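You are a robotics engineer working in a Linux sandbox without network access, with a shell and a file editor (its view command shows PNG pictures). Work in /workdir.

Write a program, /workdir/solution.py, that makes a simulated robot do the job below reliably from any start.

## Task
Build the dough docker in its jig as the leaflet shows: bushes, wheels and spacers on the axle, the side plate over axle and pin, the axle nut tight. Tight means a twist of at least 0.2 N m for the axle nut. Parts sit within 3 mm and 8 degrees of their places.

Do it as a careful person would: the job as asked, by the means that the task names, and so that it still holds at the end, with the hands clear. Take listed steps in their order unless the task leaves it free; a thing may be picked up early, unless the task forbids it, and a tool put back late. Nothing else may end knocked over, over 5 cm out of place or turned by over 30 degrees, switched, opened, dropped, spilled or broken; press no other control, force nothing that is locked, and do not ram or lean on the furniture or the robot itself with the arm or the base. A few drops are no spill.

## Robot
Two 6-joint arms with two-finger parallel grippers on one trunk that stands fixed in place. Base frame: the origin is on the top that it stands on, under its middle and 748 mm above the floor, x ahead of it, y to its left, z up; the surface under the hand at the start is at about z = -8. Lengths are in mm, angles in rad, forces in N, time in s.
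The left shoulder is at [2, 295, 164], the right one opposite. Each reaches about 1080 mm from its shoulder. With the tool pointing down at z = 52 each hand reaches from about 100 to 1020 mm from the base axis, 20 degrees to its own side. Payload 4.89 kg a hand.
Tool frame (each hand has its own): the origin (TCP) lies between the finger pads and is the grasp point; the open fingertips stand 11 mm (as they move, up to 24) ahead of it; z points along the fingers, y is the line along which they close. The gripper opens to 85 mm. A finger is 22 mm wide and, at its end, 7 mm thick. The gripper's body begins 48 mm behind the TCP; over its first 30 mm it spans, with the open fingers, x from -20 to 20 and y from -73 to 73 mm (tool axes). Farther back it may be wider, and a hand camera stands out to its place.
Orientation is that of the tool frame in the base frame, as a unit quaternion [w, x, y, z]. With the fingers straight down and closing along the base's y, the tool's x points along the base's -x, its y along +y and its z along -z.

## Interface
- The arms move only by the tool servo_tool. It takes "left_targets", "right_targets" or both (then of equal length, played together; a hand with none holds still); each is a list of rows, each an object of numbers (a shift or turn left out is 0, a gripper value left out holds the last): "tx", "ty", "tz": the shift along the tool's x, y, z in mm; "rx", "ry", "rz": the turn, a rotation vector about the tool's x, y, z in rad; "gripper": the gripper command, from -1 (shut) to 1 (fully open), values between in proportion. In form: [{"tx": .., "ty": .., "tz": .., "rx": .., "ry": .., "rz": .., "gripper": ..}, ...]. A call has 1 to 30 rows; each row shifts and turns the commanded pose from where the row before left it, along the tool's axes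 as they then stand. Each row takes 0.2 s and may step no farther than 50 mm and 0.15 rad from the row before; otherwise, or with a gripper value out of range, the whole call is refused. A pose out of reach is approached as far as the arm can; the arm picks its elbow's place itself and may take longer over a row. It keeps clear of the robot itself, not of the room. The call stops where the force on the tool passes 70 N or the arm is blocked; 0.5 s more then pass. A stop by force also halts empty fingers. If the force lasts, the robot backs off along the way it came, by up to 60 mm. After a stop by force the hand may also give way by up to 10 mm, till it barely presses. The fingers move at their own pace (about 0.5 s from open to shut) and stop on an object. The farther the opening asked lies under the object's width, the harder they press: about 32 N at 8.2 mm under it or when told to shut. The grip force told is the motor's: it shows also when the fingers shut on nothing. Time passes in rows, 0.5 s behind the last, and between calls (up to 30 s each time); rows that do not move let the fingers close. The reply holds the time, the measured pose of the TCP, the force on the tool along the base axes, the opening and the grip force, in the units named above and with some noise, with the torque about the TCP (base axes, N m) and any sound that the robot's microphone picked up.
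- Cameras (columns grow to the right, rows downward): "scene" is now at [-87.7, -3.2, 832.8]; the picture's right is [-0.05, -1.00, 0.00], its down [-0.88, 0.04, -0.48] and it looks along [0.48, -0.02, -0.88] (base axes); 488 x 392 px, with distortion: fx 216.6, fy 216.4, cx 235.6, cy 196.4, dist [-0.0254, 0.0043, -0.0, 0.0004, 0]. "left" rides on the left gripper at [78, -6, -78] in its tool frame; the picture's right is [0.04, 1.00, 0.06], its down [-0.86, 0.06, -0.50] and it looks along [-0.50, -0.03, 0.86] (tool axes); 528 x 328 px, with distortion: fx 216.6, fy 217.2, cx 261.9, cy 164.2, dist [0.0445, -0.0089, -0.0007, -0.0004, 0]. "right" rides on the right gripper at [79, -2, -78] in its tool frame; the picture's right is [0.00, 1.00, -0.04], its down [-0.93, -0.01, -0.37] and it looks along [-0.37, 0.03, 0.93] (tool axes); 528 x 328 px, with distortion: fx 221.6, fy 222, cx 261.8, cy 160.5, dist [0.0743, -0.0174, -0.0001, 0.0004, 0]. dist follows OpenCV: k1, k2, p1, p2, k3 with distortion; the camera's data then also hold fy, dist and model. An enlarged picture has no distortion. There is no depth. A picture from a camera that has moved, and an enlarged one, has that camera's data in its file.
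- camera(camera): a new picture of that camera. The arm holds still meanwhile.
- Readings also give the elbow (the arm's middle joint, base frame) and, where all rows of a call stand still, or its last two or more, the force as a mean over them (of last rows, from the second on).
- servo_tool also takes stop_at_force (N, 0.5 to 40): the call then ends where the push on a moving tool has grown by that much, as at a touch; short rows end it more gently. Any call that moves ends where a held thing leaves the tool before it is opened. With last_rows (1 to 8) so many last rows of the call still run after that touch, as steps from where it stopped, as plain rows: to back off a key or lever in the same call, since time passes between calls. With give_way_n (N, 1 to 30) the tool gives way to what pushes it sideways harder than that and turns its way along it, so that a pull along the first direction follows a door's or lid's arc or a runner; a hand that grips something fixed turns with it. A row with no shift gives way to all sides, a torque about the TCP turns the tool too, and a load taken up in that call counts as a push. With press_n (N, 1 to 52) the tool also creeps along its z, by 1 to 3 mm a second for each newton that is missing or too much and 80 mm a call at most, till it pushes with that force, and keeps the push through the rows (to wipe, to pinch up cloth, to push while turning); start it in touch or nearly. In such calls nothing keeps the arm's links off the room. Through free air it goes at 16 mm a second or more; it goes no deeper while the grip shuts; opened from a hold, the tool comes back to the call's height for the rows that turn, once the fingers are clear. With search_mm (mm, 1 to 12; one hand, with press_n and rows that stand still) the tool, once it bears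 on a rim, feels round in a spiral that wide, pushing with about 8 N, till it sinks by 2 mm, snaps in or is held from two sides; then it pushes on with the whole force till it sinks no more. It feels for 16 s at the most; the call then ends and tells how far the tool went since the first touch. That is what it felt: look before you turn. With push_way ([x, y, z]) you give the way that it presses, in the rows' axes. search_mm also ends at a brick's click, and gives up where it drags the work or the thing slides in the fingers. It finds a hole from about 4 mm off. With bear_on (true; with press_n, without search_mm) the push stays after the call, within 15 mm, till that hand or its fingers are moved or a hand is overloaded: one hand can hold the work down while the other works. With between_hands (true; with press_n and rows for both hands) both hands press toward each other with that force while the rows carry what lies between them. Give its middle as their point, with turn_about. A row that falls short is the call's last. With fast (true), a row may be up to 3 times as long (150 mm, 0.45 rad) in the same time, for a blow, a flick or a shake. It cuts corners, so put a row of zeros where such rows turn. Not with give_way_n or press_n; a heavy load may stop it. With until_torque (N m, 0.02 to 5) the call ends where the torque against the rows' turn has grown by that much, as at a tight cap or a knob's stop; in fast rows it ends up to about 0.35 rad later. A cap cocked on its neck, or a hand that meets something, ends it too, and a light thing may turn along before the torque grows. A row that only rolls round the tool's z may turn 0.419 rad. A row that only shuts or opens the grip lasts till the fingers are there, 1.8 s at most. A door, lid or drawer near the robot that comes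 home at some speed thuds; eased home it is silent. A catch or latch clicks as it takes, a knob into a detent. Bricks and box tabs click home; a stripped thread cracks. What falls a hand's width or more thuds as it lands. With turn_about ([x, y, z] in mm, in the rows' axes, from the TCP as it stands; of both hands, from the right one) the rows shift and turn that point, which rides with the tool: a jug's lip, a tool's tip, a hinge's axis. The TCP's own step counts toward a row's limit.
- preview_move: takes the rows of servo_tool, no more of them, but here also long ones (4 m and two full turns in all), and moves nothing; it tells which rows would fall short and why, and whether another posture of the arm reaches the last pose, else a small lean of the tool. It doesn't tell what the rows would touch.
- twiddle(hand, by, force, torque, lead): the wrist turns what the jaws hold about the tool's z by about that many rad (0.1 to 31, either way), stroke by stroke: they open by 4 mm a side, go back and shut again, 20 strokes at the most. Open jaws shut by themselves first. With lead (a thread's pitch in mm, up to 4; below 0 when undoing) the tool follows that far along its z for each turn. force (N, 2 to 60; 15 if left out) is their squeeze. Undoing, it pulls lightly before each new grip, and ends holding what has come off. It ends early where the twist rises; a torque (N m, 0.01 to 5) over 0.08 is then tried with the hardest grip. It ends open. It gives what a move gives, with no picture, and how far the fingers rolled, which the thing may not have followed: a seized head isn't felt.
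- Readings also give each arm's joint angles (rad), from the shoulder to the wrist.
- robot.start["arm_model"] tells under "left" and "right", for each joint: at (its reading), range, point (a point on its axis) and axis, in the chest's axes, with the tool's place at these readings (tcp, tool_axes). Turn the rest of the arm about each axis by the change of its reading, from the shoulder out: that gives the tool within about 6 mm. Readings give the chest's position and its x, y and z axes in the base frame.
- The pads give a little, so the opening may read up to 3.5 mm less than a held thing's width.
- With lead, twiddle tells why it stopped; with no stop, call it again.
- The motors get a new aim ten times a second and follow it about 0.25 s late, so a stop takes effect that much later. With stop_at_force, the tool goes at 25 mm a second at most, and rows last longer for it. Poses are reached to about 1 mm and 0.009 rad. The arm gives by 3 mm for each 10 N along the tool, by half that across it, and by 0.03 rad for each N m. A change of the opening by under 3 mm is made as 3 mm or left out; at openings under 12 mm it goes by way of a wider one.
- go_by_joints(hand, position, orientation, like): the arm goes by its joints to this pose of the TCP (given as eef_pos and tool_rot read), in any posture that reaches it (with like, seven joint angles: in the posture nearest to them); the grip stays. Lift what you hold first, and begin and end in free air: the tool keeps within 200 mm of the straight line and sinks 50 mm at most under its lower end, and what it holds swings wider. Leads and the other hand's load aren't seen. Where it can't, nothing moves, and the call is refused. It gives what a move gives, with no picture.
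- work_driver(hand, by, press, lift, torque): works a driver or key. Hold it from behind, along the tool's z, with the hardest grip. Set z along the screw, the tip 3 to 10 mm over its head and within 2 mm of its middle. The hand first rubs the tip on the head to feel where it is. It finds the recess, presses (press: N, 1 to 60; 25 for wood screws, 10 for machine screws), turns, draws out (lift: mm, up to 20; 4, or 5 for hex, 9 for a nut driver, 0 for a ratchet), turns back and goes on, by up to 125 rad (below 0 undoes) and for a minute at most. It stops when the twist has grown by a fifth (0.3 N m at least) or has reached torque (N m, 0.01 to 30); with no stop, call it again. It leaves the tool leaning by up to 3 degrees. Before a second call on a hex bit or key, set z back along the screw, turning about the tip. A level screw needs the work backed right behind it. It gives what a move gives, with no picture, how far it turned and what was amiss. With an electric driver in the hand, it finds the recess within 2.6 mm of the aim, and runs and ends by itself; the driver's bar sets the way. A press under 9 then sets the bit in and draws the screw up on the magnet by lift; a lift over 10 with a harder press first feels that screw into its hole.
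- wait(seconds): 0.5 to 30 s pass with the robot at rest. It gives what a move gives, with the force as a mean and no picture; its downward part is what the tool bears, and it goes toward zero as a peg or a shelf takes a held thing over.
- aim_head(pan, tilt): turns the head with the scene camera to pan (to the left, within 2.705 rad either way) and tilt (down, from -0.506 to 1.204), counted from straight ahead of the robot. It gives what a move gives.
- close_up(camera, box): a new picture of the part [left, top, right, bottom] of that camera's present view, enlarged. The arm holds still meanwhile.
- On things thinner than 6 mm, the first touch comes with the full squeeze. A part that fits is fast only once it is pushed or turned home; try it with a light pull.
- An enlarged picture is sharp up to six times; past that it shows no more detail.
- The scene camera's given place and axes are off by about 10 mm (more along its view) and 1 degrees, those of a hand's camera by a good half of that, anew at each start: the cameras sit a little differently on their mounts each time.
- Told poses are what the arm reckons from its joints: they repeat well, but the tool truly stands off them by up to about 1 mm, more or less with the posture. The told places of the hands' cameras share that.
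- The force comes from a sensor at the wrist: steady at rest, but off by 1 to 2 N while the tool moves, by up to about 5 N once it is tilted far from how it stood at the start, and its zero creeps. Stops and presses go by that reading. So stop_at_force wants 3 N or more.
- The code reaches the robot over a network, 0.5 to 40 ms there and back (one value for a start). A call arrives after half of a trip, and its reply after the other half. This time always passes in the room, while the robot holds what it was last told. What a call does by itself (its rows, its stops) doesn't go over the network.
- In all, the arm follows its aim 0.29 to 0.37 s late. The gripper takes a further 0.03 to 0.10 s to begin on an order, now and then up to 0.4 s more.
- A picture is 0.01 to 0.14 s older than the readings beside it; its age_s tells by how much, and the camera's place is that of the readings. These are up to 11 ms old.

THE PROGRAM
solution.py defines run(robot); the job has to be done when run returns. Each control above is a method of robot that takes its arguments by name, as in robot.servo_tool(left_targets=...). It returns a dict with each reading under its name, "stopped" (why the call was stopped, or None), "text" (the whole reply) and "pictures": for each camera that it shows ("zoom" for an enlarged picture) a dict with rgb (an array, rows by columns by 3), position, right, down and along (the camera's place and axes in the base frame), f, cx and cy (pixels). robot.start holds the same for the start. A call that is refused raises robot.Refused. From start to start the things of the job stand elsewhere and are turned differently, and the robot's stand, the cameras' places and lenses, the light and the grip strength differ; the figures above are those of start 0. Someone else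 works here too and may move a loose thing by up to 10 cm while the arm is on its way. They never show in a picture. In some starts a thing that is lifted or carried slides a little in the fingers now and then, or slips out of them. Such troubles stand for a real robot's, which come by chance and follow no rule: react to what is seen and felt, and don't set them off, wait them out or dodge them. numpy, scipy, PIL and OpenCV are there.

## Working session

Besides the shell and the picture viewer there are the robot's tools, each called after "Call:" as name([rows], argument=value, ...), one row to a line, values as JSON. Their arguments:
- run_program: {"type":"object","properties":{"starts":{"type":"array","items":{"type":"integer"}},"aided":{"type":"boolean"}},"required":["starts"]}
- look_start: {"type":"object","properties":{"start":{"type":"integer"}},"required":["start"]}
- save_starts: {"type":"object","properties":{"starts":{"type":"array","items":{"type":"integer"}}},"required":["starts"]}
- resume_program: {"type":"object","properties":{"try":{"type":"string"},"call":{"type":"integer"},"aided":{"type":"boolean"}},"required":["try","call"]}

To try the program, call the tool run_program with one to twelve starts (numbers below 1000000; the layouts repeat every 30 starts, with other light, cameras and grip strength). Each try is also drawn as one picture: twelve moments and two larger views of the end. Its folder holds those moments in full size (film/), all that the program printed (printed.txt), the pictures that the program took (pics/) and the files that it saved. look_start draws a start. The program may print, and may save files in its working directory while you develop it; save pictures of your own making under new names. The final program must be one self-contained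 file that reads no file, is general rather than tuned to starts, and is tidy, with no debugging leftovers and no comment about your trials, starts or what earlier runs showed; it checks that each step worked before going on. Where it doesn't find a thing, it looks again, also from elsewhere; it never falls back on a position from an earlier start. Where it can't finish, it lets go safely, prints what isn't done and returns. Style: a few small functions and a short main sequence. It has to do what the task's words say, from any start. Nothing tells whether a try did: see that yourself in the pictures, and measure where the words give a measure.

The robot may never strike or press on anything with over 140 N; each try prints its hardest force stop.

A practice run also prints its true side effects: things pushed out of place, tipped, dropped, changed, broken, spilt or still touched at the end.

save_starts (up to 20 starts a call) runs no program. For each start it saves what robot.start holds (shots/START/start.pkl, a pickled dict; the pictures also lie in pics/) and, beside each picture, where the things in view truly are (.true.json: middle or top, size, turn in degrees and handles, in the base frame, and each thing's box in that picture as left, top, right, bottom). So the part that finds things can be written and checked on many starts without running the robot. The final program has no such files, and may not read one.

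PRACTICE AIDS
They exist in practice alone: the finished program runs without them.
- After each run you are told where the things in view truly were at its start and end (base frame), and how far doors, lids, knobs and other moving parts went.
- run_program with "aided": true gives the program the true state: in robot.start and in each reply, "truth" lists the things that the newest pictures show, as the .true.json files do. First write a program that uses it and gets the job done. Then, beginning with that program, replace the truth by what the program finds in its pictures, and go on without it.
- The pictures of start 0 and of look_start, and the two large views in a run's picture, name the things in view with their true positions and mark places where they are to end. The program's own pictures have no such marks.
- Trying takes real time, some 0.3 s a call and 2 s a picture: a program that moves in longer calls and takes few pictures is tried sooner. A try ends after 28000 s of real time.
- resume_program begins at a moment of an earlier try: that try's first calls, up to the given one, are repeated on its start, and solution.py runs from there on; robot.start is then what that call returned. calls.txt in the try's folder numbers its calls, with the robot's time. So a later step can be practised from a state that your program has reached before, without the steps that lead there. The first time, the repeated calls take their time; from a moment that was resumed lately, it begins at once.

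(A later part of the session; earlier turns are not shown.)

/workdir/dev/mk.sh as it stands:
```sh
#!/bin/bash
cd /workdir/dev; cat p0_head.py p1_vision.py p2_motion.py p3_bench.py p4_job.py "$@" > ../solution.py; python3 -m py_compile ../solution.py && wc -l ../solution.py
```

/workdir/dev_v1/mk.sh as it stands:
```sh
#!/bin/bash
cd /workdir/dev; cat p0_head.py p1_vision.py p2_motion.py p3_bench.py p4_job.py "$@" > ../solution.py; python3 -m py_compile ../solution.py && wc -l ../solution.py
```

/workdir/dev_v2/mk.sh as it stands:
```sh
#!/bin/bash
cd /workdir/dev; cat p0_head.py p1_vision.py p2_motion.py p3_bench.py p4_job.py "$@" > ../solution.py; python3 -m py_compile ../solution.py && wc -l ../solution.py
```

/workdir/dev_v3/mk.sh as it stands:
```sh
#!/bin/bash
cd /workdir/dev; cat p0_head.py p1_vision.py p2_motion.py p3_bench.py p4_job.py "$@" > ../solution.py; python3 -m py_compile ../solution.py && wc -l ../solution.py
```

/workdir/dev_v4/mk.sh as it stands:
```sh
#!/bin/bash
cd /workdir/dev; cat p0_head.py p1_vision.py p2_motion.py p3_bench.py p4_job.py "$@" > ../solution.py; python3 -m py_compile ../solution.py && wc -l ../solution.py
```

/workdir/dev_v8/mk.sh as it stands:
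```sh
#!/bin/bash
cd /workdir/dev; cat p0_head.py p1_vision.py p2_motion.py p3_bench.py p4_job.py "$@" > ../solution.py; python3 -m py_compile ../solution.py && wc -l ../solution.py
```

```bash
cd /workdir/runs/042_start69572; awk '/^> build \(4\)/,/^> build \(5\)/' log.txt | grep -E "^(< approach|!|< free)|stopped" | cut -c1-170 | head; echo ...; awk '/^> build \(8\)/,/^> build \(9\)/' log.txt | grep -E "^(< approach|> approach |> locate|< locate|!|< free|SURV|  SIGHT)|stopped|preview" | cut -c1-150 | uniq | head -70
```

```text
< approach (right,spacer,[299.1 -219.7 -3.7 0.00 0.00],[299.1 -219.7 21.7 1.26 0.00],22.5,36.5,True,0.0,0.0) cpu 3.0
   190 servo r t274 17  [291.5, -163.8, 205.8] F [0.0, -0.1, 0.2] gap 0.0 17.7 stopped in row 9 (right hand): the held thing left the tool; the commanded pose is now the 
!  line_up Trouble('the spacer slipped out of the fingers')
< approach (right,spacer,[185.4 -250.2 -3.7 0.00 0.00],[189.2 -247.4 23.8 0.63 0.30],22.5,36.5,False,0.3,0.0) cpu 4.3
< free_spot ([290.0 -240.0 -3.7 0.01 0.00],[293.8 -237.2 22.6 0.63 0.30]) cpu 2.5
   241 servo r t353 15 {'stop_at_force': 4} [295.1, -236.3, 24.7] F [0.7, -0.1, 0.6] gap 22.4 21.6 stopped in row 11 (right hand): the force on the tool changed by as muc
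< approach (right,spacer,[290.5 -239.8 -3.7 0.00 0.00],[290.5 -239.8 21.7 0.32 0.00],22.5,36.5,True,0.0,0.0) cpu 4.9
   263 servo r t383 22 {'stop_at_force': 9} [279.5, -75.6, 165.0] F [0.3, 0.1, 0.6] gap 21.6 20.2 stopped in row 18 (right hand): the force on the tool changed by as much
   264 servo r t384 8 {'stop_at_force': 9} [279.8, -75.8, 164.8] F [-0.1, 0.8, 1.3] gap 21.6 20.3 stopped in row 4 (right hand): the force on the tool changed by as much 
   265 servo r t386 8 {'stop_at_force': 9} [280.0, -75.8, 164.7] F [0.1, -1.1, 1.5] gap 21.6 20.2 stopped in row 4 (right hand): the force on the tool changed by as much 
...
> approach (((spacer,[294.5 -177.6 -3.7 4.29 0.50])))
> locate (right,spacer,[294.5 -177.6 -3.7 4.29 0.50])
  SIGHT 376 spacer [294.5 -177.6 -3.7 4.29 0.50] -> [-0.1 -0.5 0.0 4.44 0.50] ev 1.09 
  SIGHT 379 spacer [294.5 -177.6 -3.7 4.29 0.50] -> [0.6 -1.8 0.0 0.00 0.00] ev 1.04 
< locate [294.0 -179.9 0.3 0.00 0.00] cpu 4.2
> locate (right,spacer,[294.0 -179.9 0.3 0.00 0.00])
  SIGHT 383 spacer [294.0 -179.9 -3.7 0.00 0.00] -> [0.6 1.6 0.0 4.18 0.50] ev 1.04 
  SIGHT 386 spacer [294.0 -179.9 -3.7 0.00 0.00] -> [0.7 1.1 0.0 4.31 0.50] ev 1.07 
< locate [294.6 -178.3 -3.7 4.18 0.50] cpu 4.1
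> locate (right,spacer,[294.6 -178.3 -3.7 4.18 0.50])
!  locate Trouble('the right hand finds no clear way')
!  approach Trouble('the right hand finds no clear way')
  SIGHT 393 spacer [279.9 -76.7 107.5 -0.19 0.00] -> None 
  SIGHT 394 spacer [279.9 -76.7 151.1 -0.19 0.00] -> None 
  SIGHT 397 spacer [279.9 -76.7 107.5 -0.19 0.00] -> None 
  SIGHT 398 spacer [279.9 -76.7 151.1 -0.19 0.00] -> None 
  SIGHT 401 spacer [279.9 -76.7 107.5 -0.19 0.00] -> None 
  SIGHT 402 spacer [279.9 -76.7 151.1 -0.19 0.00] -> None 
SURVEY spacer 5 ((spacer,[294.4 -177.6 -3.7 4.36 0.50]),(bush,[258.8 -285.5 -3.7 0.00 0.00]),(nut,[326.0 -306.4 -3.7 0.00 0.00]),(wheel,[326.4 -170.5 
> approach (((spacer,[294.4 -177.6 -3.7 4.36 0.50])))
> locate (right,spacer,[294.4 -177.6 -3.7 4.36 0.50])
  SIGHT 423 spacer [294.4 -177.6 -3.7 4.36 0.50] -> [-1.3 -1.8 0.0 0.00 0.00] ev 1.10 
  SIGHT 426 spacer [294.4 -177.6 -3.7 4.36 0.50] -> [-1.0 -1.1 0.0 5.07 0.50] ev 1.15 
< locate [293.5 -179.6 -0.6 0.00 0.00] cpu 3.2
> locate (right,spacer,[293.5 -179.6 -0.6 0.00 0.00])
  SIGHT 430 spacer [293.5 -179.6 -3.7 0.00 0.00] -> [0.6 1.3 0.0 4.21 0.50] ev 1.02 
  SIGHT 433 spacer [293.5 -179.6 -3.7 0.00 0.00] -> [0.8 0.6 0.0 4.40 0.50] ev 1.05 
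< locate [294.1 -178.3 -3.7 4.21 0.50] cpu 3.4
> locate (right,spacer,[294.1 -178.3 -3.7 4.21 0.50])
  SIGHT 440 spacer [294.1 -178.3 -3.7 4.21 0.50] -> [-0.2 0.9 0.0 4.28 0.50] ev 1.06 
  SIGHT 443 spacer [294.1 -178.3 -3.7 4.21 0.50] -> [-0.5 -0.1 0.0 4.28 0.50] ev 1.09 
< locate [294.0 -177.4 -3.7 4.28 0.50] cpu 4.9
< approach (right,spacer,[294.0 -177.4 -3.7 4.28 0.50],[286.8 -173.5 26.1 -0.44 -0.55],24.2,38.2,False,-0.6,0.5) cpu 12.6
!  take Trouble('the right hand finds no clear way')
SURVEY spacer 5 ((spacer,[294.4 -177.6 -3.7 4.37 0.50]),(bush,[258.8 -285.5 -3.7 0.00 0.00]),(nut,[326.0 -306.4 -3.7 0.00 0.00]),(wheel,[326.4 -170.5 
> approach (((spacer,[294.4 -177.6 -3.7 4.37 0.50])))
> locate (left,spacer,[294.4 -177.6 -3.7 4.37 0.50])
  SIGHT 466 spacer [294.4 -177.6 -4.0 4.37 0.50] -> [-0.9 -2.0 0.0 0.00 0.00] ev 1.12 
!  locate Trouble('the left hand finds no clear way')
!  approach Trouble('the left hand finds no clear way')
SURVEY spacer 4 ((bush,[258.9 -285.6 -3.7 0.00 0.00]),(nut,[326.0 -306.4 -3.7 0.00 0.00]),(wheel,[326.4 -170.5 -3.7 0.58 0.00]),(plate,[221.7 2.6 -3.7
SURVEY spacer 4 ((bush,[258.7 -285.0 -3.7 0.00 0.00]),(nut,[326.0 -306.6 -3.7 0.00 0.00]),(plate,[221.8 2.1 -3.7 0.40 0.00]),(wheel,[326.2 -170.4 -3.7
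SURVEY spacer 4 ((nut,[326.0 -306.4 -3.7 0.00 0.00]),(plate,[221.7 2.6 -3.7 0.41 0.00]),(bush,[259.2 -285.9 -3.7 0.00 0.00]),(wheel,[326.3 -171.3 -3.7
SURVEY spacer 4 ((plate,[221.7 2.6 -3.7 0.41 0.00]),(bush,[259.3 -287.3 -3.7 0.00 0.00]),(nut,[326.3 -308.2 -3.7 0.00 0.00]),(wheel,[326.4 -172.1 -3.7
SURVEY spacer 4 ((plate,[219.6 4.0 -3.7 0.40 0.00]),(bush,[260.8 -286.8 -3.7 0.00 0.00]),(nut,[326.6 -307.5 -3.7 0.00 0.00]),(wheel,[326.8 -171.3 -3.7
SURVEY spacer 4 ((bush,[259.4 -285.9 -3.7 0.00 0.00]),(nut,[326.0 -307.4 -3.7 0.00 0.00]),(plate,[221.4 1.5 -3.7 0.41 0.00]),(wheel,[326.1 -171.4 -3.7
SURVEY spacer 4 ((plate,[221.8 2.6 -3.7 0.41 0.00]),(bush,[258.3 -289.2 -3.7 0.00 0.00]),(nut,[325.4 -307.9 -3.7 0.00 0.00]),(wheel,[325.5 -171.9 -3.7
> approach (((plate,[221.8 2.6 -3.7 0.41 0.00])))
> locate (left,plate,[221.8 2.6 -3.7 0.41 0.00])
  SIGHT 700 plate [221.8 2.6 -4.0 0.41 0.00] -> [-1.4 0.7 0.0 0.40 0.00] ev 0.80 
  SIGHT 703 plate [221.8 2.6 -4.0 0.41 0.00] -> [-1.6 0.6 0.0 0.41 0.00] ev 0.95 
< locate [220.4 3.3 -4.0 0.40 0.00] cpu 6.7
< approach (left,plate,[220.4 3.3 -4.0 0.40 0.00],[220.4 3.3 21.2 0.40 0.00],25.0,39.0,True,0.0,0.0) cpu 7.2
> approach (((wheel,[325.5 -171.9 -3.7 0.59 0.00])))
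> locate (right,wheel,[325.5 -171.9 -3.7 0.59 0.00])
  SIGHT 709 wheel [325.5 -171.9 -3.7 0.59 0.00] -> [0.5 0.8 0.0 0.58 0.00] ev 0.97 
  SIGHT 712 wheel [325.5 -171.9 -3.7 0.59 0.00] -> [1.2 0.5 0.0 0.58 0.00] ev 1.02 
< locate [326.1 -171.1 -3.7 0.58 0.00] cpu 4.5
< approach (right,wheel,[326.1 -171.1 -3.7 0.58 0.00],[326.1 -171.1 18.5 0.58 0.00],50.3,57.3,True,0.0,0.0) cpu 5.0
> approach (((nut,[325.4 -307.9 -3.7 0.00 0.00])))
> locate (right,nut,[325.4 -307.9 -3.7 0.00 0.00])
  SIGHT 716 nut [325.4 -307.9 -3.7 0.00 0.00] -> [0.4 0.4 0.0 0.00 0.00] ev 1.17 
  SIGHT 719 nut [325.4 -307.9 -3.7 0.00 0.00] -> [0.5 0.1 0.0 0.00 0.00] ev 1.20 
< locate [325.8 -307.5 -3.7 0.00 0.00] cpu 3.6
< approach (right,nut,[325.8 -307.5 -3.7 0.00 0.00],[325.8 -307.5 23.8 0.31 0.00],24.4,38.4,True,0.0,0.0) cpu 4.4
> approach (((bush,[258.3 -289.2 -3.7 0.00 0.00])))
> locate (left,bush,[258.3 -289.2 -3.7 0.00 0.00])
  SIGHT 726 bush [258.3 -289.2 -4.0 0.00 0.00] -> [-0.1 3.3 0.0 0.00 0.00] ev 1.00 
  SIGHT 729 bush [258.3 -289.2 -4.0 0.00 0.00] -> [0.0 3.8 0.0 0.00 0.00] ev 1.00 
< locate [258.2 -285.9 -4.0 0.00 0.00] cpu 2.5
```

```bash
cd /workdir && dev/mk.sh && wc -l solution.py && python3 -m py_compile solution.py && grep -n "open(\|pickle\|dbg\|debug" solution.py; sed -n 1,200p solution.py
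```

```text
1243 ../solution.py
1243 solution.py
645:    def in_the_open(self, points, eye, margin):
681:            if self.in_the_open(raised(place, 26)[:3], view.eye, 0) and not self.blank(kind, place):
686:        warmth, seen = red * red / (green * blue), view.shows(grid) & self.in_the_open(grid, view.eye, 8)
"""Build the dough docker in its jig: stack the roller, lay the side plate on, tighten the nut.

Lengths are in mm and angles in rad. A thing's place is (x, y, z of its foot, yaw, tilt). A tool pose is
(x, y, z, yaw, lean): fingers down at lean 0, and a positive lean brings the hand camera on top.
"""
import itertools
import re
from collections import namedtuple
from contextlib import suppress

import cv2
import numpy as np
from scipy.ndimage import binary_opening, map_coordinates, maximum_filter
from scipy.optimize import least_squares
from scipy.spatial.distance import cdist
from scipy.spatial.transform import Rotation


class Trouble(Exception):
    """A step did not go as planned."""


class Stuck(Exception):
    """The job cannot go on."""


def turn(yaw):
    c, s = np.cos(yaw), np.sin(yaw)
    return np.array([[c, -s, 0], [s, c, 0], [0, 0, 1]])


def tip(angle):
    c, s = np.cos(angle), np.sin(angle)
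    return np.array([[c, 0, s], [0, 1, 0], [-s, 0, c]])


def wrap(angle, period=2 * np.pi):
    return (angle + period / 2) % period - period / 2


def best(options):
    """What the best of these (merit, thing) pairs holds; None if there are none."""
    return max(options, key=lambda option: option[0], default=(0, None))[1]


def raised(pose, dz):
    pose = np.array(pose, float)
    pose[2] += dz
    return pose


# ---------------------------------------------------------------- the things' shapes

def circle(radius, z, x=0, y=0, count=32):
    angle = np.linspace(0, 2 * np.pi, count + 1)
    return np.c_[x + radius * np.cos(angle), y + radius * np.sin(angle), np.full(count + 1, z)]


def stroke(corners, count):
    sides = [np.linspace(a, b, count, endpoint=False) for a, b in zip(corners, corners[1:])]
    return np.vstack(sides + [corners[-1]])


def oblong(x0, x1, half, z, count=10):
    return stroke([(x0, -half, z), (x1, -half, z), (x1, half, z), (x0, half, z), (x0, -half, z)], count)


BORE = [(7.0, 0), (5.9, 1.2)]
SPIKE = stroke([(19, -2.8, 7.5), (27.6, -1.5, 7.5), (27.6, 1.5, 7.5), (19, 2.8, 7.5)], 3)

# A shape is a list of (outline, depth): a solid that reaches so far down from its outline, or at
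# depth 0 only a line. All but the leaflet share one scale, which is measured at the jig.
SHAPES = {
    "bush": [(circle(9.1, 10, count=48), 10)] + [(circle(r, 10 - d, count=24), 0) for r, d in BORE],
    "spacer": [(circle(11.8, 10, count=48), 10)] + [(circle(r, 10 - d, count=24), 0) for r, d in BORE],
    "wheel": [(circle(17.2, 14), 4)] + [(circle(r, 14 - d, count=20), 0) for r, d in BORE]
             + [(SPIKE @ turn(k * np.pi / 5), 0) for k in range(10)],
    "nut": [(circle(12.95, 15, count=48), 10), (circle(6.5, 4.9, count=24), 5)]
           + [(circle(r, z, count=16), 0) for r, z in ((4.3, 15), (3.3, 14), (4.3, -0.2), (3.3, -0.2))],
    "plate": [(oblong(-39, 39, 13, 5, 14), 5)] + [(circle(3.8, 5, x, count=20), 0) for x in (-26, 26)],
    "jig": [(oblong(-34.7, 205, 50, 14.4, 24), 0)]
           + [(circle(3.4, 17, x, y, 8), 0) for x in (-24, 110) for y in (-39, 39)]
           + [(stroke([(30, w, 22), (-w, w, 22), (-w, -w, 22), (30, -w, 22)], 6), 0) for w in (13, 23.4)],
    "frame": [(circle(5.15, 152.2), 30), (circle(3.1, 166.2, count=12), 14), (circle(1.9, 167.5, count=16), 0),
              (oblong(47, 57, 13, 151.8), 30), (circle(3.1, 160.4, 52, count=16), 8.6),
              (circle(2.0, 161.5, 52, count=16), 0)],
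    "leaflet": [(stroke([(-97, -212, 3), (58, -212, 267), (58, 212, 267), (-97, 212, 3), (-97, -212, 3)], 40), 0)],
}
SYMMETRY = {"wheel": np.pi / 5, "plate": np.pi}
RADIUS = {"bush": 9.1, "spacer": 11.8, "wheel": 27.6, "nut": 13, "plate": 39}
WIDTH = {"bush": 18.2, "spacer": 23.7, "wheel": 53, "nut": 25.7, "plate": 26.2}
HEIGHT = {"bush": 10, "spacer": 10, "wheel": 14, "nut": 15, "plate": 5}
WAIST = {"bush": 5, "spacer": 5, "wheel": 7, "nut": 10, "plate": 2.5}
# The tilts at which a part is looked for: one that has fallen may lean, stand on its rim or lie upside down.
TILTS = {"bush": (0, 0.5, 1, np.pi / 2), "spacer": (0, 0.5, 1, np.pi / 2), "wheel": (0, 0.3, 0.65),
         "nut": (0, 0.66, np.pi / 2, 2.5, np.pi), "plate": (0, 0.22, 0.5)}

# How a part is known: the least evidence from afar, the low and high ends of its usual tint, and the mix of log
# colours in which it stands out from the table. A tint is log(red / green), log(green / blue) and
# log(brightness / that of the surroundings).
LOOKS = {"bush": (0.76, (-0.4, -0.3, -9), (0.12, 0.3, -0.45), (-1, -1, -1)),
         "spacer": (0.66, (0.38, -9, -9), (9, 9, 9), (1, -1, 0)),
         "wheel": (0.54, (-0.35, -0.3, -9), (0.25, 0.35, 9), (1, 1, 1)),
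         "nut": (0.84, (-0.3, 0.35, -9), (0.45, 9, 9), (0.2, 0.8, -1)),
         "plate": (0.64, (-0.45, -0.35, -9), (0.3, 0.35, 9), (0, 0, 0))}


def hidden(points, eye, outline, depth):
    """Which points have this convex solid between them and the eye."""
    along = np.diff(outline, axis=0)
    normals = np.cross(along / np.linalg.norm(along, axis=1)[:, None], [0, 0, 1])
    limits = np.r_[(normals * outline[1:]).sum(1) - 0.05, outline[0, 2] - 1.5, depth - outline[0, 2]]
    normals = np.vstack([normals, [0, 0, 1], [0, 0, -1]])
    rate = (eye - points) @ normals.T + 1e-9
    crossing = (limits - points @ normals.T) / rate
    return np.where(rate < 0, crossing, 0).max(1) < np.where(rate > 0, crossing, 1).min(1)


def tilting(kind, tilt):
    """The turn and the shift that tilt a shape about its waist and keep its lowest point at its foot."""
    if not tilt:
        return np.eye(3), np.zeros(3)
    corners = np.vstack([outline - [0, 0, dz] for outline, depth in SHAPES[kind]
                         for dz in (0, 14 if kind == "wheel" and depth else depth)])
    return tip(tilt), np.array([-WAIST[kind] * np.sin(tilt), 0, -(corners @ tip(tilt)[2]).min()])


def edges(kind, place, scale, eye):
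    """The edges of a thing that show from the eye, as short segments, tilted but not yet placed."""
    axes, shift = tilting(kind, place[4])
    eye, lines = ((eye - place[:3]) @ turn(place[3]) / scale - shift) @ axes, []
    for outline, depth in SHAPES[kind]:
        lines.append(outline)
        if 5 <= depth < 20:
            lines.append(outline - [0, 0, depth])
        if depth > 5:
            facing = np.cross(np.diff(outline, axis=0), eye - outline[1:])[:, 2] < 0
            lines += [stroke([p, p - [0, 0, depth]], int(depth / 3))
                      for p in outline[:-1][facing != np.roll(facing, 1)]]
    segments = np.vstack([np.stack([points[:-1], points[1:]], 1) for points in lines])
    for outline, depth in SHAPES[kind]:
        if depth:
            segments = segments[~hidden(segments.mean(1), eye, outline, depth)]
    return segments @ axes.T + shift


def change(kind, old, new):
    """The least shift, turn and tilt that bring a part from one place to the other."""
    period = 2 * np.pi if 0 < new[4] < np.pi else SYMMETRY.get(kind, 1e-6)
    return np.r_[(new - old)[:3], wrap(new[3] - old[3], period), new[4] - old[4]]


def placed(points, place, scale):
    return scale * np.asarray(points) @ turn(place[3]).T + place[:3]


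# ---------------------------------------------------------------- seeing

def gradients(layers):
    """The products xx, xy, yy of the colour gradients."""
    smooth = cv2.GaussianBlur(np.sqrt(layers + 8), (0, 0), 1)
    x, y = cv2.Sobel(smooth, -1, 1, 0) / 8, cv2.Sobel(smooth, -1, 0, 1) / 8
    return (x * x).sum(2), (x * y).sum(2), (y * y).sum(2)


def doubled(segments):
    """Cosine and sine of twice the angle of each segment's normal."""
    along = segments[:, 1] - segments[:, 0]
    angle = 2 * np.arctan2(along[:, 0], -along[:, 1])
    return np.c_[np.cos(angle), np.sin(angle)]


class View:
    """An enlarged picture. The mount corrects its camera's told place (mm) and axes (0.01 rad).

    A view for brass has yellowness as a fourth layer, in which glints don't hide the outline.
    """

    def __init__(self, picture, mount, brass=False):
        self.picture, self.mount, self.brass, self.rgb = picture, mount, brass, picture["rgb"]
        self.axes = np.array([picture["right"], picture["down"], picture["along"]])
        self.focal, self.middle = picture["f"], np.array([picture["cx"], picture["cy"]])
        yellow = np.log(self.rgb + 5.0) @ LOOKS["nut"][3] * brass
        self.layers = np.float32(np.dstack([self.rgb, 400 * np.clip(yellow - np.median(yellow), 0.1, 0.6) ** 2]))
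        self.products = gradients(self.layers)
        self.grain = 3 * np.median(self.products[0] + self.products[2]) + 1e-3

    @property
    def eye(self):
        return self.picture["position"] + self.mount[:3] @ self.axes

    def project(self, points):
        local = (points - self.eye) @ self.axes.T @ cv2.Rodrigues(self.mount[3:] / 100)[0].T
        return self.middle + self.focal * local[..., :2] / local[..., 2:]

    def shows(self, points):
        pixels = self.project(points)
        return ((pixels > 1) & (pixels < np.array(self.rgb.shape[1::-1]) - 2)).all(-1)

    def colour(self, points):
```

Call:
run_program(starts=[77349,78460,79571,80682,81793,82904,84015,85126,86237,87348,88459,89570])

```text
start 77349: the program ran to its end; ended at 954 s after 557 calls; force stops 0; side effects: none; picture: runs/043_start77349/film.png
truly, at the start (base frame, mm): pin wheel middle [493.0, 28.0, 3.0], turned 162.0 degrees; spacer ring middle [426.0, -296.0, 2.0], turned 40.0 degrees; pin wheel middle [216.0, -50.0, 3.0], turned 165.0 degrees; spacer ring middle [519.0, -91.0, 2.0], turned 6.0 degrees; pin wheel middle [442.0, -154.0, 3.0], turned 96.0 degrees; spacer ring middle [550.0, 155.0, 2.0], turned -57.0 degrees; pin wheel middle [346.0, 259.0, 3.0], turned -135.0 degrees; spacer ring middle [206.0, 224.0, 2.0], turned -9.0 degrees; pin wheel middle [208.0, 82.0, 3.0], turned 65.0 degrees; side plate middle [355.0, 65.0, -1.0], turned 23.0 degrees; axle nut middle [475.0, -199.0, 4.0], turned -139.0 degrees; leaflet middle [670.0, -87.0, 138.0], turned -104.0 degrees; docker frame middle [377.0, -59.0, 85.0], turned -100.0 degrees
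truly, at the end (base frame, mm): end bush middle [295.0, -45.0, 136.0], turned 165.0 degrees; pin wheel middle [296.0, -45.0, 79.0], turned -166.0 degrees; pin wheel middle [296.0, -45.0, 125.0], turned 161.0 degrees; spacer ring middle [296.0, -45.0, 113.0], turned -5.0 degrees; pin wheel middle [296.0, -45.0, 102.0], turned -1.0 degrees; spacer ring middle [296.0, -45.0, 67.0], turned -67.0 degrees; pin wheel middle [296.0, -45.0, 33.0], turned -162.0 degrees; spacer ring middle [296.0, -45.0, 90.0], turned -17.0 degrees; pin wheel middle [296.0, -45.0, 56.0], turned 73.0 degrees; side plate middle [320.0, -49.0, 145.0], turned -10.0 degrees; axle nut middle [295.0, -45.0, 155.0], turned 39.0 degrees

start 78460: the program ran to its end; ended at 1303 s after 558 calls; force stops 0; side effects: none; picture: runs/043_start78460/film.png
truly, at the start (base frame, mm): end bush middle [494.0, -19.0, 4.0], turned -88.0 degrees; pin wheel middle [201.0, -159.0, 6.0], turned -31.0 degrees; spacer ring middle [240.0, 180.0, 4.0], turned -39.0 degrees; pin wheel middle [298.0, -81.0, 6.0], turned -172.0 degrees; spacer ring middle [348.0, 222.0, 4.0], turned 130.0 degrees; spacer ring middle [389.0, -16.0, 4.0], turned -5.0 degrees; pin wheel middle [423.0, 232.0, 6.0], turned 41.0 degrees; spacer ring middle [383.0, -315.0, 4.0], turned -149.0 degrees; pin wheel middle [167.0, 193.0, 6.0], turned 131.0 degrees; end bush middle [358.0, -49.0, 4.0], turned -125.0 degrees; side plate middle [244.0, -108.0, 2.0], turned 124.0 degrees; axle nut middle [301.0, -178.0, 7.0], turned 30.0 degrees; leaflet middle [617.0, 187.0, 124.0], turned -73.0 degrees; docker frame middle [355.0, 65.0, 86.0], turned -81.0 degrees; wooden rest middle [437.0, -129.0, 7.0], turned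 -109.0 degrees
truly, at the end (base frame, mm): end bush middle [274.0, 52.0, 24.0], turned -76.0 degrees; pin wheel middle [274.0, 51.0, 58.0], turned -15.0 degrees; pin wheel middle [274.0, 51.0, 80.0], turned -146.0 degrees; spacer ring middle [274.0, 51.0, 69.0], turned 142.0 degrees; pin wheel middle [274.0, 51.0, 125.0], turned -108.0 degrees; spacer ring middle [274.0, 51.0, 114.0], turned -66.0 degrees; pin wheel middle [274.0, 52.0, 35.0], turned 37.0 degrees; pin wheel middle [274.0, 52.0, 103.0], turned 163.0 degrees; end bush middle [274.0, 51.0, 136.0], turned -114.0 degrees; side plate middle [298.0, 55.0, 145.0], turned -170.0 degrees; axle nut middle [274.0, 52.0, 155.0], turned 33.0 degrees; leaflet middle [617.0, 187.0, 124.0], turned -73.0 degrees
step 6: the fingers missed the wheel

start 79571: the program ran to its end; ended at 813 s after 460 calls; force stops 0; side effects: none; picture: runs/043_start79571/film.png
truly, at the start (base frame, mm): pin wheel middle [94.0, 62.0, 2.0], turned 127.0 degrees; spacer ring middle [415.0, 111.0, 0.0], turned 57.0 degrees; pin wheel middle [134.0, 217.0, 2.0], turned -122.0 degrees; spacer ring middle [118.0, -215.0, 0.0], turned 139.0 degrees; pin wheel middle [427.0, 267.0, 2.0], turned -36.0 degrees; spacer ring middle [485.0, -78.0, 0.0], turned 70.0 degrees; pin wheel middle [364.0, 330.0, 2.0], turned 25.0 degrees; spacer ring middle [233.0, 101.0, 0.0], turned -158.0 degrees; pin wheel middle [315.0, 171.0, 2.0], turned 61.0 degrees; side plate middle [344.0, 66.0, -2.0], turned -176.0 degrees; axle nut middle [328.0, -167.0, 3.0], turned 111.0 degrees; leaflet middle [638.0, 57.0, 119.0], turned -84.0 degrees; wooden rest middle [414.0, -180.0, 2.0], turned -85.0 degrees; docker frame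 middle [347.0, -5.0, 86.0], turned -84.0 degrees
truly, at the end (base frame, mm): end bush middle [261.0, -13.0, 139.0], turned 17.0 degrees; pin wheel middle [261.0, -13.0, 103.0], turned 158.0 degrees; spacer ring middle [261.0, -13.0, 68.0], turned 29.0 degrees; pin wheel middle [260.0, -13.0, 127.0], turned -112.0 degrees; pin wheel middle [261.0, -13.0, 56.0], turned -17.0 degrees; spacer ring middle [260.0, -13.0, 92.0], turned 6.0 degrees; pin wheel middle [261.0, -13.0, 33.0], turned 30.0 degrees; pin wheel middle [261.0, -13.0, 80.0], turned 69.0 degrees; side plate middle [286.0, -11.0, 148.0], turned -175.0 degrees; axle nut middle [261.0, -13.0, 158.0], turned -14.0 degrees

start 80682: the program ran to its end; ended at 1230 s after 665 calls; force stops 0; side effects: none; picture: runs/043_start80682/film.png
truly, at the start (base frame, mm): pin wheel middle [239.0, 368.0, 1.0], turned 12.0 degrees; spacer ring middle [497.0, -57.0, -1.0], turned 32.0 degrees; pin wheel middle [228.0, -71.0, 1.0], turned 32.0 degrees; pin wheel middle [337.0, 345.0, 1.0], turned -172.0 degrees; spacer ring middle [163.0, 42.0, -1.0], turned 102.0 degrees; pin wheel middle [62.0, 259.0, 1.0], turned -57.0 degrees; spacer ring middle [319.0, -96.0, -1.0], turned 52.0 degrees; pin wheel middle [277.0, 24.0, 1.0], turned -120.0 degrees; end bush middle [406.0, 89.0, -1.0], turned 150.0 degrees; side plate middle [412.0, -102.0, -4.0], turned -107.0 degrees; axle nut middle [135.0, -181.0, 1.0], turned -73.0 degrees; leaflet middle [514.0, 353.0, 125.0], turned -78.0 degrees; wooden rest middle [421.0, 10.0, 2.0], turned -82.0 degrees
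truly, at the end (base frame, mm): end bush middle [212.0, 141.0, 129.0], turned 101.0 degrees; pin wheel middle [212.0, 141.0, 118.0], turned 6.0 degrees; spacer ring middle [212.0, 141.0, 62.0], turned 68.0 degrees; pin wheel middle [212.0, 140.0, 51.0], turned 62.0 degrees; pin wheel middle [211.0, 141.0, 29.0], turned -171.0 degrees; pin wheel middle [211.0, 140.0, 96.0], turned -48.0 degrees; pin wheel middle [212.0, 141.0, 74.0], turned -101.0 degrees; end bush middle [212.0, 140.0, 18.0], turned 92.0 degrees; side plate middle [235.0, 147.0, 138.0], turned -164.0 degrees; axle nut middle [212.0, 140.0, 147.0], turned 173.0 degrees; leaflet middle [514.0, 353.0, 125.0], turned -78.0 degrees
step 5: the spacer has slid in the fingers
step 6: the wheel is not where it was seen
step 9: the spacer is not where it was seen

start 81793: the program ran to its end; ended at 1238 s after 635 calls; force stops 1, the hardest at 70 N; side effects: none; picture: runs/043_start81793/film.png
truly, at the start (base frame, mm): end bush middle [178.0, 28.0, 3.0], turned -15.0 degrees; pin wheel middle [315.0, 262.0, 5.0], turned -83.0 degrees; spacer ring middle [403.0, -202.0, 3.0], turned -5.0 degrees; pin wheel middle [422.0, -35.0, 5.0], turned -119.0 degrees; spacer ring middle [468.0, 127.0, 3.0], turned -66.0 degrees; pin wheel middle [232.0, 308.0, 5.0], turned 114.0 degrees; spacer ring middle [414.0, -154.0, 3.0], turned 24.0 degrees; pin wheel middle [434.0, 340.0, 5.0], turned 48.0 degrees; spacer ring middle [320.0, 166.0, 3.0], turned 35.0 degrees; pin wheel middle [101.0, -188.0, 5.0], turned 112.0 degrees; end bush middle [301.0, 6.0, 3.0], turned -96.0 degrees; side plate middle [209.0, -170.0, 0.0], turned 159.0 degrees; leaflet middle [616.0, -28.0, 141.0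], turned -106.0 degrees; docker frame middle [367.0, 62.0, 87.0], turned -105.0 degrees; wooden rest middle [342.0, -117.0, 5.0], turned -127.0 degrees
truly, at the end (base frame, mm): pin wheel middle [285.0, 83.0, 58.0], turned -71.0 degrees; pin wheel middle [285.0, 83.0, 81.0], turned 157.0 degrees; spacer ring middle [285.0, 83.0, 92.0], turned -12.0 degrees; pin wheel middle [285.0, 84.0, 127.0], turned 85.0 degrees; pin wheel middle [285.0, 84.0, 35.0], turned 12.0 degrees; pin wheel middle [285.0, 83.0, 104.0], turned 139.0 degrees; end bush middle [285.0, 84.0, 139.0], turned -115.0 degrees; side plate middle [309.0, 77.0, 148.0], turned 165.0 degrees; axle nut middle [285.0, 84.0, 158.0], turned -71.0 degrees
step 8: the fingers missed the wheel
step 8: the fingers missed the wheel
step 11: the fingers missed the bush

start 82904: the program ran to its end; ended at 853 s after 496 calls; force stops 0; side effects: none; picture: runs/043_start82904/film.png
truly, at the start (base frame, mm): pin wheel middle [95.0, 49.0, 0.0], turned -161.0 degrees; spacer ring middle [402.0, -4.0, -2.0], turned -104.0 degrees; pin wheel middle [133.0, 239.0, 0.0], turned -112.0 degrees; spacer ring middle [272.0, -50.0, -2.0], turned -29.0 degrees; pin wheel middle [129.0, 122.0, 0.0], turned 155.0 degrees; spacer ring middle [197.0, -118.0, -2.0], turned 121.0 degrees; spacer ring middle [313.0, -185.0, -2.0], turned -48.0 degrees; pin wheel middle [276.0, 275.0, 0.0], turned -141.0 degrees; side plate middle [364.0, -210.0, -4.0], turned 92.0 degrees; axle nut middle [189.0, -176.0, 1.0], turned 18.0 degrees; leaflet middle [575.0, 203.0, 124.0], turned -82.0 degrees; wooden rest middle [365.0, -84.0, 0.0], turned -114.0 degrees; docker frame middle [303.0, 80.0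, 83.0], turned -79.0 degrees
truly, at the end (base frame, mm): pin wheel middle [218.0, 65.0, 77.0], turned -141.0 degrees; spacer ring middle [218.0, 65.0, 111.0], turned -147.0 degrees; pin wheel middle [219.0, 65.0, 100.0], turned -89.0 degrees; pin wheel middle [218.0, 65.0, 30.0], turned 146.0 degrees; pin wheel middle [219.0, 65.0, 123.0], turned -107.0 degrees; pin wheel middle [219.0, 65.0, 53.0], turned 93.0 degrees; end bush middle [219.0, 65.0, 135.0], turned -59.0 degrees; side plate middle [243.0, 69.0, 144.0], turned -169.0 degrees; axle nut middle [219.0, 65.0, 154.0], turned -32.0 degrees; leaflet middle [575.0, 203.0, 124.0], turned -82.0 degrees

start 84015: the program ran to its end; ended at 862 s after 496 calls; force stops 0; side effects: none; picture: runs/043_start84015/film.png
truly, at the start (base frame, mm): 
truly, at the end (base frame, mm): pin wheel middle [290.0, 1.0, 33.0], turned 143.0 degrees; pin wheel middle [290.0, 2.0, 79.0], turned 145.0 degrees; spacer ring middle [290.0, 2.0, 44.0], turned -56.0 degrees; pin wheel middle [290.0, 2.0, 102.0], turned -51.0 degrees; spacer ring middle [290.0, 2.0, 68.0], turned -176.0 degrees; pin wheel middle [291.0, 1.0, 56.0], turned -50.0 degrees; pin wheel middle [290.0, 1.0, 126.0], turned -143.0 degrees; end bush middle [290.0, 1.0, 138.0], turned 86.0 degrees; side plate middle [316.0, 7.0, 147.0], turned 12.0 degrees; axle nut middle [290.0, 1.0, 157.0], turned -27.0 degrees; leaflet middle [642.0, 135.0, 120.0], turned -80.0 degrees
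step 4: the wheel has slid in the fingers
step 6: the wheel slipped out of the fingers

start 85126: the program ran to its end; ended at 1507 s after 743 calls; force stops 0; side effects: none; picture: runs/043_start85126/film.png
truly, at the start (base frame, mm): end bush middle [535.0, -208.0, -2.0], turned -154.0 degrees; pin wheel middle [424.0, -166.0, 0.0], turned 155.0 degrees; spacer ring middle [298.0, -254.0, -2.0], turned 98.0 degrees; pin wheel middle [323.0, 183.0, 0.0], turned 26.0 degrees; spacer ring middle [174.0, -116.0, -2.0], turned 106.0 degrees; pin wheel middle [257.0, 320.0, 0.0], turned -172.0 degrees; spacer ring middle [178.0, 84.0, -2.0], turned 160.0 degrees; pin wheel middle [167.0, -3.0, 0.0], turned -1.0 degrees; spacer ring middle [306.0, -17.0, -2.0], turned 150.0 degrees; pin wheel middle [228.0, 165.0, 0.0], turned -120.0 degrees; end bush middle [505.0, -132.0, -2.0], turned -74.0 degrees; side plate middle [269.0, 319.0, 9.0], turned 131.0 degrees; docker frame middle [356.0, 72.0, 82.0], turned -77.0 degrees; leaflet middle [578.0, 149.0, 126.0], turned -78.0 degrees; wooden rest middle [444.0, -30.0, 0.0], turned -63.0 degrees
truly, at the end (base frame, mm): pin wheel middle [273.0, 53.0, 53.0], turned 166.0 degrees; pin wheel middle [273.0, 53.0, 30.0], turned 43.0 degrees; pin wheel middle [273.0, 53.0, 123.0], turned 41.0 degrees; pin wheel middle [273.0, 53.0, 100.0], turned -14.0 degrees; pin wheel middle [273.0, 53.0, 76.0], turned -102.0 degrees; end bush middle [273.0, 53.0, 135.0], turned -61.0 degrees; side plate middle [298.0, 59.0, 144.0], turned -167.0 degrees; axle nut middle [273.0, 53.0, 153.0], turned 30.0 degrees; leaflet middle [578.0, 149.0, 126.0], turned -78.0 degrees
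step 6: the wheel has slid in the fingers
step 10: the wheel has slid in the fingers

start 86237: the program ran to its end; ended at 1360 s after 711 calls; force stops 0; side effects: none; picture: runs/043_start86237/film.png
truly, at the start (base frame, mm): pin wheel middle [183.0, -157.0, 3.0], turned 25.0 degrees; spacer ring middle [163.0, -264.0, 1.0], turned -47.0 degrees; pin wheel middle [215.0, 90.0, 3.0], turned 55.0 degrees; pin wheel middle [15.0, 170.0, 3.0], turned 69.0 degrees; spacer ring middle [361.0, -23.0, 1.0], turned 120.0 degrees; pin wheel middle [302.0, 148.0, 3.0], turned 176.0 degrees; pin wheel middle [183.0, 254.0, 3.0], turned -47.0 degrees; side plate middle [313.0, 57.0, -1.0], turned -95.0 degrees; axle nut middle [254.0, -163.0, 3.0], turned -132.0 degrees; leaflet middle [524.0, -129.0, 131.0], turned -105.0 degrees
truly, at the end (base frame, mm): pin wheel middle [172.0, -55.0, 79.0], turned -56.0 degrees; pin wheel middle [172.0, -55.0, 56.0], turned 69.0 degrees; pin wheel middle [172.0, -55.0, 126.0], turned 50.0 degrees; spacer ring middle [172.0, -55.0, 44.0], turned -149.0 degrees; pin wheel middle [172.0, -55.0, 33.0], turned -167.0 degrees; pin wheel middle [172.0, -55.0, 102.0], turned -40.0 degrees; end bush middle [172.0, -55.0, 137.0], turned 41.0 degrees; side plate middle [197.0, -61.0, 146.0], turned -12.0 degrees; axle nut middle [172.0, -55.0, 156.0], turned -150.0 degrees; leaflet middle [524.0, -129.0, 131.0], turned -105.0 degrees
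step 7: the spacer is not where it was seen
step 10: the fingers missed the wheel

start 87348: the program ran to its end; ended at 908 s after 513 calls; force stops 0; side effects: none; picture: runs/043_start87348/film.png
truly, at the start (base frame, mm): end bush middle [356.0, -104.0, 2.0], turned -126.0 degrees; pin wheel middle [414.0, -247.0, 4.0], turned -21.0 degrees; spacer ring middle [320.0, -20.0, 2.0], turned -126.0 degrees; pin wheel middle [90.0, 283.0, 4.0], turned 67.0 degrees; spacer ring middle [452.0, -184.0, 2.0], turned -105.0 degrees; pin wheel middle [170.0, -22.0, 4.0], turned -67.0 degrees; spacer ring middle [334.0, -70.0, 2.0], turned -98.0 degrees; pin wheel middle [236.0, 243.0, 4.0], turned 37.0 degrees; spacer ring middle [361.0, -325.0, 2.0], turned -66.0 degrees; pin wheel middle [320.0, 138.0, 4.0], turned -72.0 degrees; end bush middle [438.0, -326.0, 2.0], turned 107.0 degrees; side plate middle [260.0, -217.0, 0.0], turned -25.0 degrees; axle nut middle [166.0, 119.0, 5.0], turned -117.0 degrees; docker frame middle [375.0, 52.0, 87.0], turned -81.0 degrees; wooden rest middle [437.0, -44.0, 4.0], turned -139.0 degrees; leaflet middle [643.0, -15.0, 132.0], turned -80.0 degrees
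truly, at the end (base frame, mm): end bush middle [290.0, 38.0, 140.0], turned -119.0 degrees; pin wheel middle [290.0, 38.0, 35.0], turned -37.0 degrees; spacer ring middle [290.0, 37.0, 116.0], turned -26.0 degrees; pin wheel middle [290.0, 37.0, 128.0], turned 75.0 degrees; pin wheel middle [290.0, 37.0, 58.0], turned -17.0 degrees; pin wheel middle [290.0, 37.0, 105.0], turned 55.0 degrees; pin wheel middle [290.0, 37.0, 81.0], turned 0.0 degrees; side plate middle [315.0, 42.0, 149.0], turned 10.0 degrees; axle nut middle [290.0, 37.0, 159.0], turned -35.0 degrees

start 88459: the program ran to its end; ended at 740 s after 428 calls; force stops 0; side effects: none; picture: runs/043_start88459/film.png
truly, at the start (base frame, mm): pin wheel middle [329.0, -293.0, 4.0], turned 1.0 degrees; spacer ring middle [388.0, -234.0, 2.0], turned -13.0 degrees; pin wheel middle [344.0, -132.0, 4.0], turned -136.0 degrees; spacer ring middle [252.0, 33.0, 2.0], turned -141.0 degrees; pin wheel middle [392.0, 199.0, 4.0], turned 9.0 degrees; spacer ring middle [166.0, -69.0, 2.0], turned 113.0 degrees; pin wheel middle [463.0, 97.0, 4.0], turned -76.0 degrees; spacer ring middle [495.0, -155.0, 2.0], turned -53.0 degrees; pin wheel middle [215.0, 245.0, 4.0], turned -130.0 degrees; end bush middle [535.0, -255.0, 2.0], turned -37.0 degrees; side plate middle [286.0, 153.0, 0.0], turned 3.0 degrees; axle nut middle [253.0, -189.0, 4.0], turned -26.0 degrees; leaflet middle [628.0, 117.0, 124.0], turned -84.0 degrees; docker frame middle [353.0, -17.0, 84.0], turned -79.0 degrees; wooden rest middle [419.0, -108.0, 4.0], turned -78.0 degrees
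truly, at the end (base frame, mm): end bush middle [272.0, -33.0, 135.0], turned -154.0 degrees; pin wheel middle [272.0, -33.0, 33.0], turned 4.0 degrees; pin wheel middle [272.0, -33.0, 78.0], turned -142.0 degrees; pin wheel middle [272.0, -33.0, 56.0], turned 25.0 degrees; pin wheel middle [272.0, -33.0, 101.0], turned 20.0 degrees; spacer ring middle [272.0, -33.0, 67.0], turned -40.0 degrees; pin wheel middle [272.0, -33.0, 124.0], turned -142.0 degrees; end bush middle [272.0, -33.0, 22.0], turned -24.0 degrees; side plate middle [296.0, -28.0, 144.0], turned 11.0 degrees; axle nut middle [272.0, -33.0, 153.0], turned 93.0 degrees; leaflet middle [628.0, 117.0, 124.0], turned -84.0 degrees

start 89570: the program ran to its end; ended at 1284 s after 686 calls; force stops 0; side effects: none; picture: runs/043_start89570/film.png
truly, at the start (base frame, mm): pin wheel middle [312.0, 407.0, 1.0], turned 107.0 degrees; spacer ring middle [177.0, 121.0, -1.0], turned -99.0 degrees; pin wheel middle [129.0, 80.0, 1.0], turned 34.0 degrees; spacer ring middle [373.0, -71.0, -1.0], turned 94.0 degrees; pin wheel middle [292.0, 119.0, 1.0], turned 131.0 degrees; spacer ring middle [496.0, -289.0, -1.0], turned 124.0 degrees; pin wheel middle [432.0, 154.0, 1.0], turned 137.0 degrees; spacer ring middle [244.0, -282.0, -1.0], turned 124.0 degrees; pin wheel middle [638.0, -200.0, 1.0], turned 35.0 degrees; end bush middle [306.0, -258.0, -1.0], turned 1.0 degrees; side plate middle [274.0, 245.0, 7.0], turned 96.0 degrees; axle nut middle [271.0, -126.0, 2.0], turned -13.0 degrees; docker frame middle [365.0, 13.0, 84.0], turned -80.0 degrees; leaflet middle [629.0, 90.0, 129.0], turned -84.0 degrees; wooden rest middle [464.0, -185.0, 1.0], turned -49.0 degrees
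truly, at the end (base frame, mm): end bush middle [281.0, -2.0, 136.0], turned -115.0 degrees; pin wheel middle [281.0, -2.0, 125.0], turned 109.0 degrees; pin wheel middle [281.0, -2.0, 78.0], turned 37.0 degrees; spacer ring middle [281.0, -2.0, 90.0], turned 34.0 degrees; pin wheel middle [282.0, -2.0, 55.0], turned 165.0 degrees; spacer ring middle [281.0, -2.0, 43.0], turned 134.0 degrees; pin wheel middle [281.0, -2.0, 31.0], turned 143.0 degrees; spacer ring middle [281.0, -2.0, 113.0], turned 135.0 degrees; pin wheel middle [281.0, -2.0, 101.0], turned -88.0 degrees; end bush middle [282.0, -2.0, 20.0], turned 7.0 degrees; side plate middle [307.0, 3.0, 145.0], turned -170.0 degrees; axle nut middle [282.0, -2.0, 155.0], turned -89.0 degrees
```

```bash
cd /workdir && for d in runs/043_*; do echo "== $d"; cat $d/printed.txt; ls $d | tr '\n' ' '; echo; tail -n 12 $d/calls.txt | cut -c1-170; done
```

```text
== runs/043_start77349
calls.txt film film.png pics printed.txt solution.py 
546 775.9 s servo_tool
547 838.1 s twiddle
548 898.6 s twiddle
549 945.9 s twiddle
550 946.9 s servo_tool
551 948.0 s servo_tool
552 948.0 s preview_move
553 950.0 s servo_tool
554 950.1 s close_up
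555 950.2 s preview_move
556 953.2 s servo_tool
557 954.1 s servo_tool
== runs/043_start78460
step 6: the fingers missed the wheel
calls.txt film film.png pics printed.txt solution.py 
547 1048.1 s twiddle
548 1111.8 s twiddle
549 1178.6 s twiddle
550 1246.2 s twiddle
551 1296.2 s twiddle
552 1297.3 s servo_tool
553 1298.5 s servo_tool
554 1298.5 s preview_move
555 1299.8 s servo_tool
556 1299.8 s close_up
557 1299.9 s preview_move
558 1303.4 s servo_tool
== runs/043_start79571
calls.txt film film.png pics printed.txt solution.py 
449 635.9 s servo_tool
450 638.3 s servo_tool
451 702.1 s twiddle
452 762.0 s twiddle
453 805.4 s twiddle
454 806.5 s servo_tool
455 807.5 s servo_tool
456 807.5 s preview_move
457 809.5 s servo_tool
458 809.6 s close_up
459 809.7 s preview_move
460 812.9 s servo_tool
== runs/043_start80682
step 5: the spacer has slid in the fingers
step 6: the wheel is not where it was seen
step 9: the spacer is not where it was seen
calls.txt film film.png pics printed.txt solution.py 
654 1078.7 s servo_tool
655 1081.2 s servo_tool
656 1142.3 s twiddle
657 1202.2 s twiddle
658 1222.0 s twiddle
659 1223.1 s servo_tool
660 1224.2 s servo_tool
661 1224.2 s preview_move
662 1226.5 s servo_tool
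663 1226.5 s close_up
664 1226.6 s preview_move
665 1229.8 s servo_tool
== runs/043_start81793
step 8: the fingers missed the wheel
step 8: the fingers missed the wheel
step 11: the fingers missed the bush
calls.txt film film.png pics printed.txt solution.py 
624 1045.8 s servo_tool
625 1048.4 s servo_tool
626 1112.8 s twiddle
627 1174.5 s twiddle
628 1231.3 s twiddle
629 1232.3 s servo_tool
630 1233.4 s servo_tool
631 1233.4 s preview_move
632 1234.7 s servo_tool
633 1234.7 s close_up
634 1234.8 s preview_move
635 1237.8 s servo_tool
== runs/043_start82904
calls.txt film film.png pics printed.txt solution.py 
485 708.1 s close_up
486 709.0 s servo_tool
487 711.6 s servo_tool
488 775.1 s twiddle
489 845.0 s twiddle
490 846.0 s servo_tool
491 847.0 s servo_tool
492 847.0 s preview_move
493 849.1 s servo_tool
494 849.1 s close_up
495 849.2 s preview_move
496 852.6 s servo_tool
== runs/043_start84015
step 4: the wheel has slid in the fingers
step 6: the wheel slipped out of the fingers
calls.txt film film.png pics printed.txt solution.py 
485 689.1 s servo_tool
486 691.8 s servo_tool
487 755.9 s twiddle
488 816.5 s twiddle
489 851.4 s twiddle
490 852.4 s servo_tool
491 853.4 s servo_tool
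492 853.5 s preview_move
493 858.5 s servo_tool
494 858.5 s close_up
495 858.6 s preview_move
496 861.8 s servo_tool
== runs/043_start85126
step 6: the wheel has slid in the fingers
step 10: the wheel has slid in the fingers
calls.txt film film.png pics printed.txt solution.py 
732 1310.4 s servo_tool
733 1313.1 s servo_tool
734 1377.2 s twiddle
735 1438.9 s twiddle
736 1498.7 s twiddle
737 1499.8 s servo_tool
738 1500.8 s servo_tool
739 1500.8 s preview_move
740 1504.1 s servo_tool
741 1504.1 s close_up
742 1504.2 s preview_move
743 1507.3 s servo_tool
== runs/043_start86237
step 7: the spacer is not where it was seen
step 10: the fingers missed the wheel
calls.txt film film.png pics printed.txt solution.py 
700 1193.9 s servo_tool
701 1258.0 s twiddle
702 1318.9 s twiddle
703 1352.2 s twiddle
704 1353.3 s servo_tool
705 1354.3 s servo_tool
706 1354.3 s preview_move
707 1355.9 s servo_tool
708 1356.0 s close_up
709 1356.0 s preview_move
710 1359.5 s servo_tool
711 1360.3 s servo_tool
== runs/043_start87348
calls.txt film film.png pics printed.txt solution.py 
502 749.5 s servo_tool
503 812.7 s twiddle
504 874.6 s twiddle
505 898.1 s twiddle
506 899.1 s servo_tool
507 900.2 s servo_tool
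508 900.2 s preview_move
509 904.1 s servo_tool
510 904.1 s close_up
511 904.2 s preview_move
512 907.2 s servo_tool
513 908.1 s servo_tool
== runs/043_start88459
calls.txt film film.png pics printed.txt solution.py 
417 585.3 s servo_tool
418 588.0 s servo_tool
419 650.7 s twiddle
420 710.6 s twiddle
421 733.4 s twiddle
422 734.5 s servo_tool
423 735.5 s servo_tool
424 735.5 s preview_move
425 736.6 s servo_tool
426 736.6 s close_up
427 736.7 s preview_move
428 740.0 s servo_tool
== runs/043_start89570
calls.txt film film.png pics printed.txt solution.py 
675 1110.6 s servo_tool
676 1113.4 s servo_tool
677 1177.5 s twiddle
678 1239.1 s twiddle
679 1276.2 s twiddle
680 1277.3 s servo_tool
681 1278.4 s servo_tool
682 1278.4 s preview_move
683 1281.0 s servo_tool
684 1281.0 s close_up
685 1281.1 s preview_move
686 1284.4 s servo_tool
```

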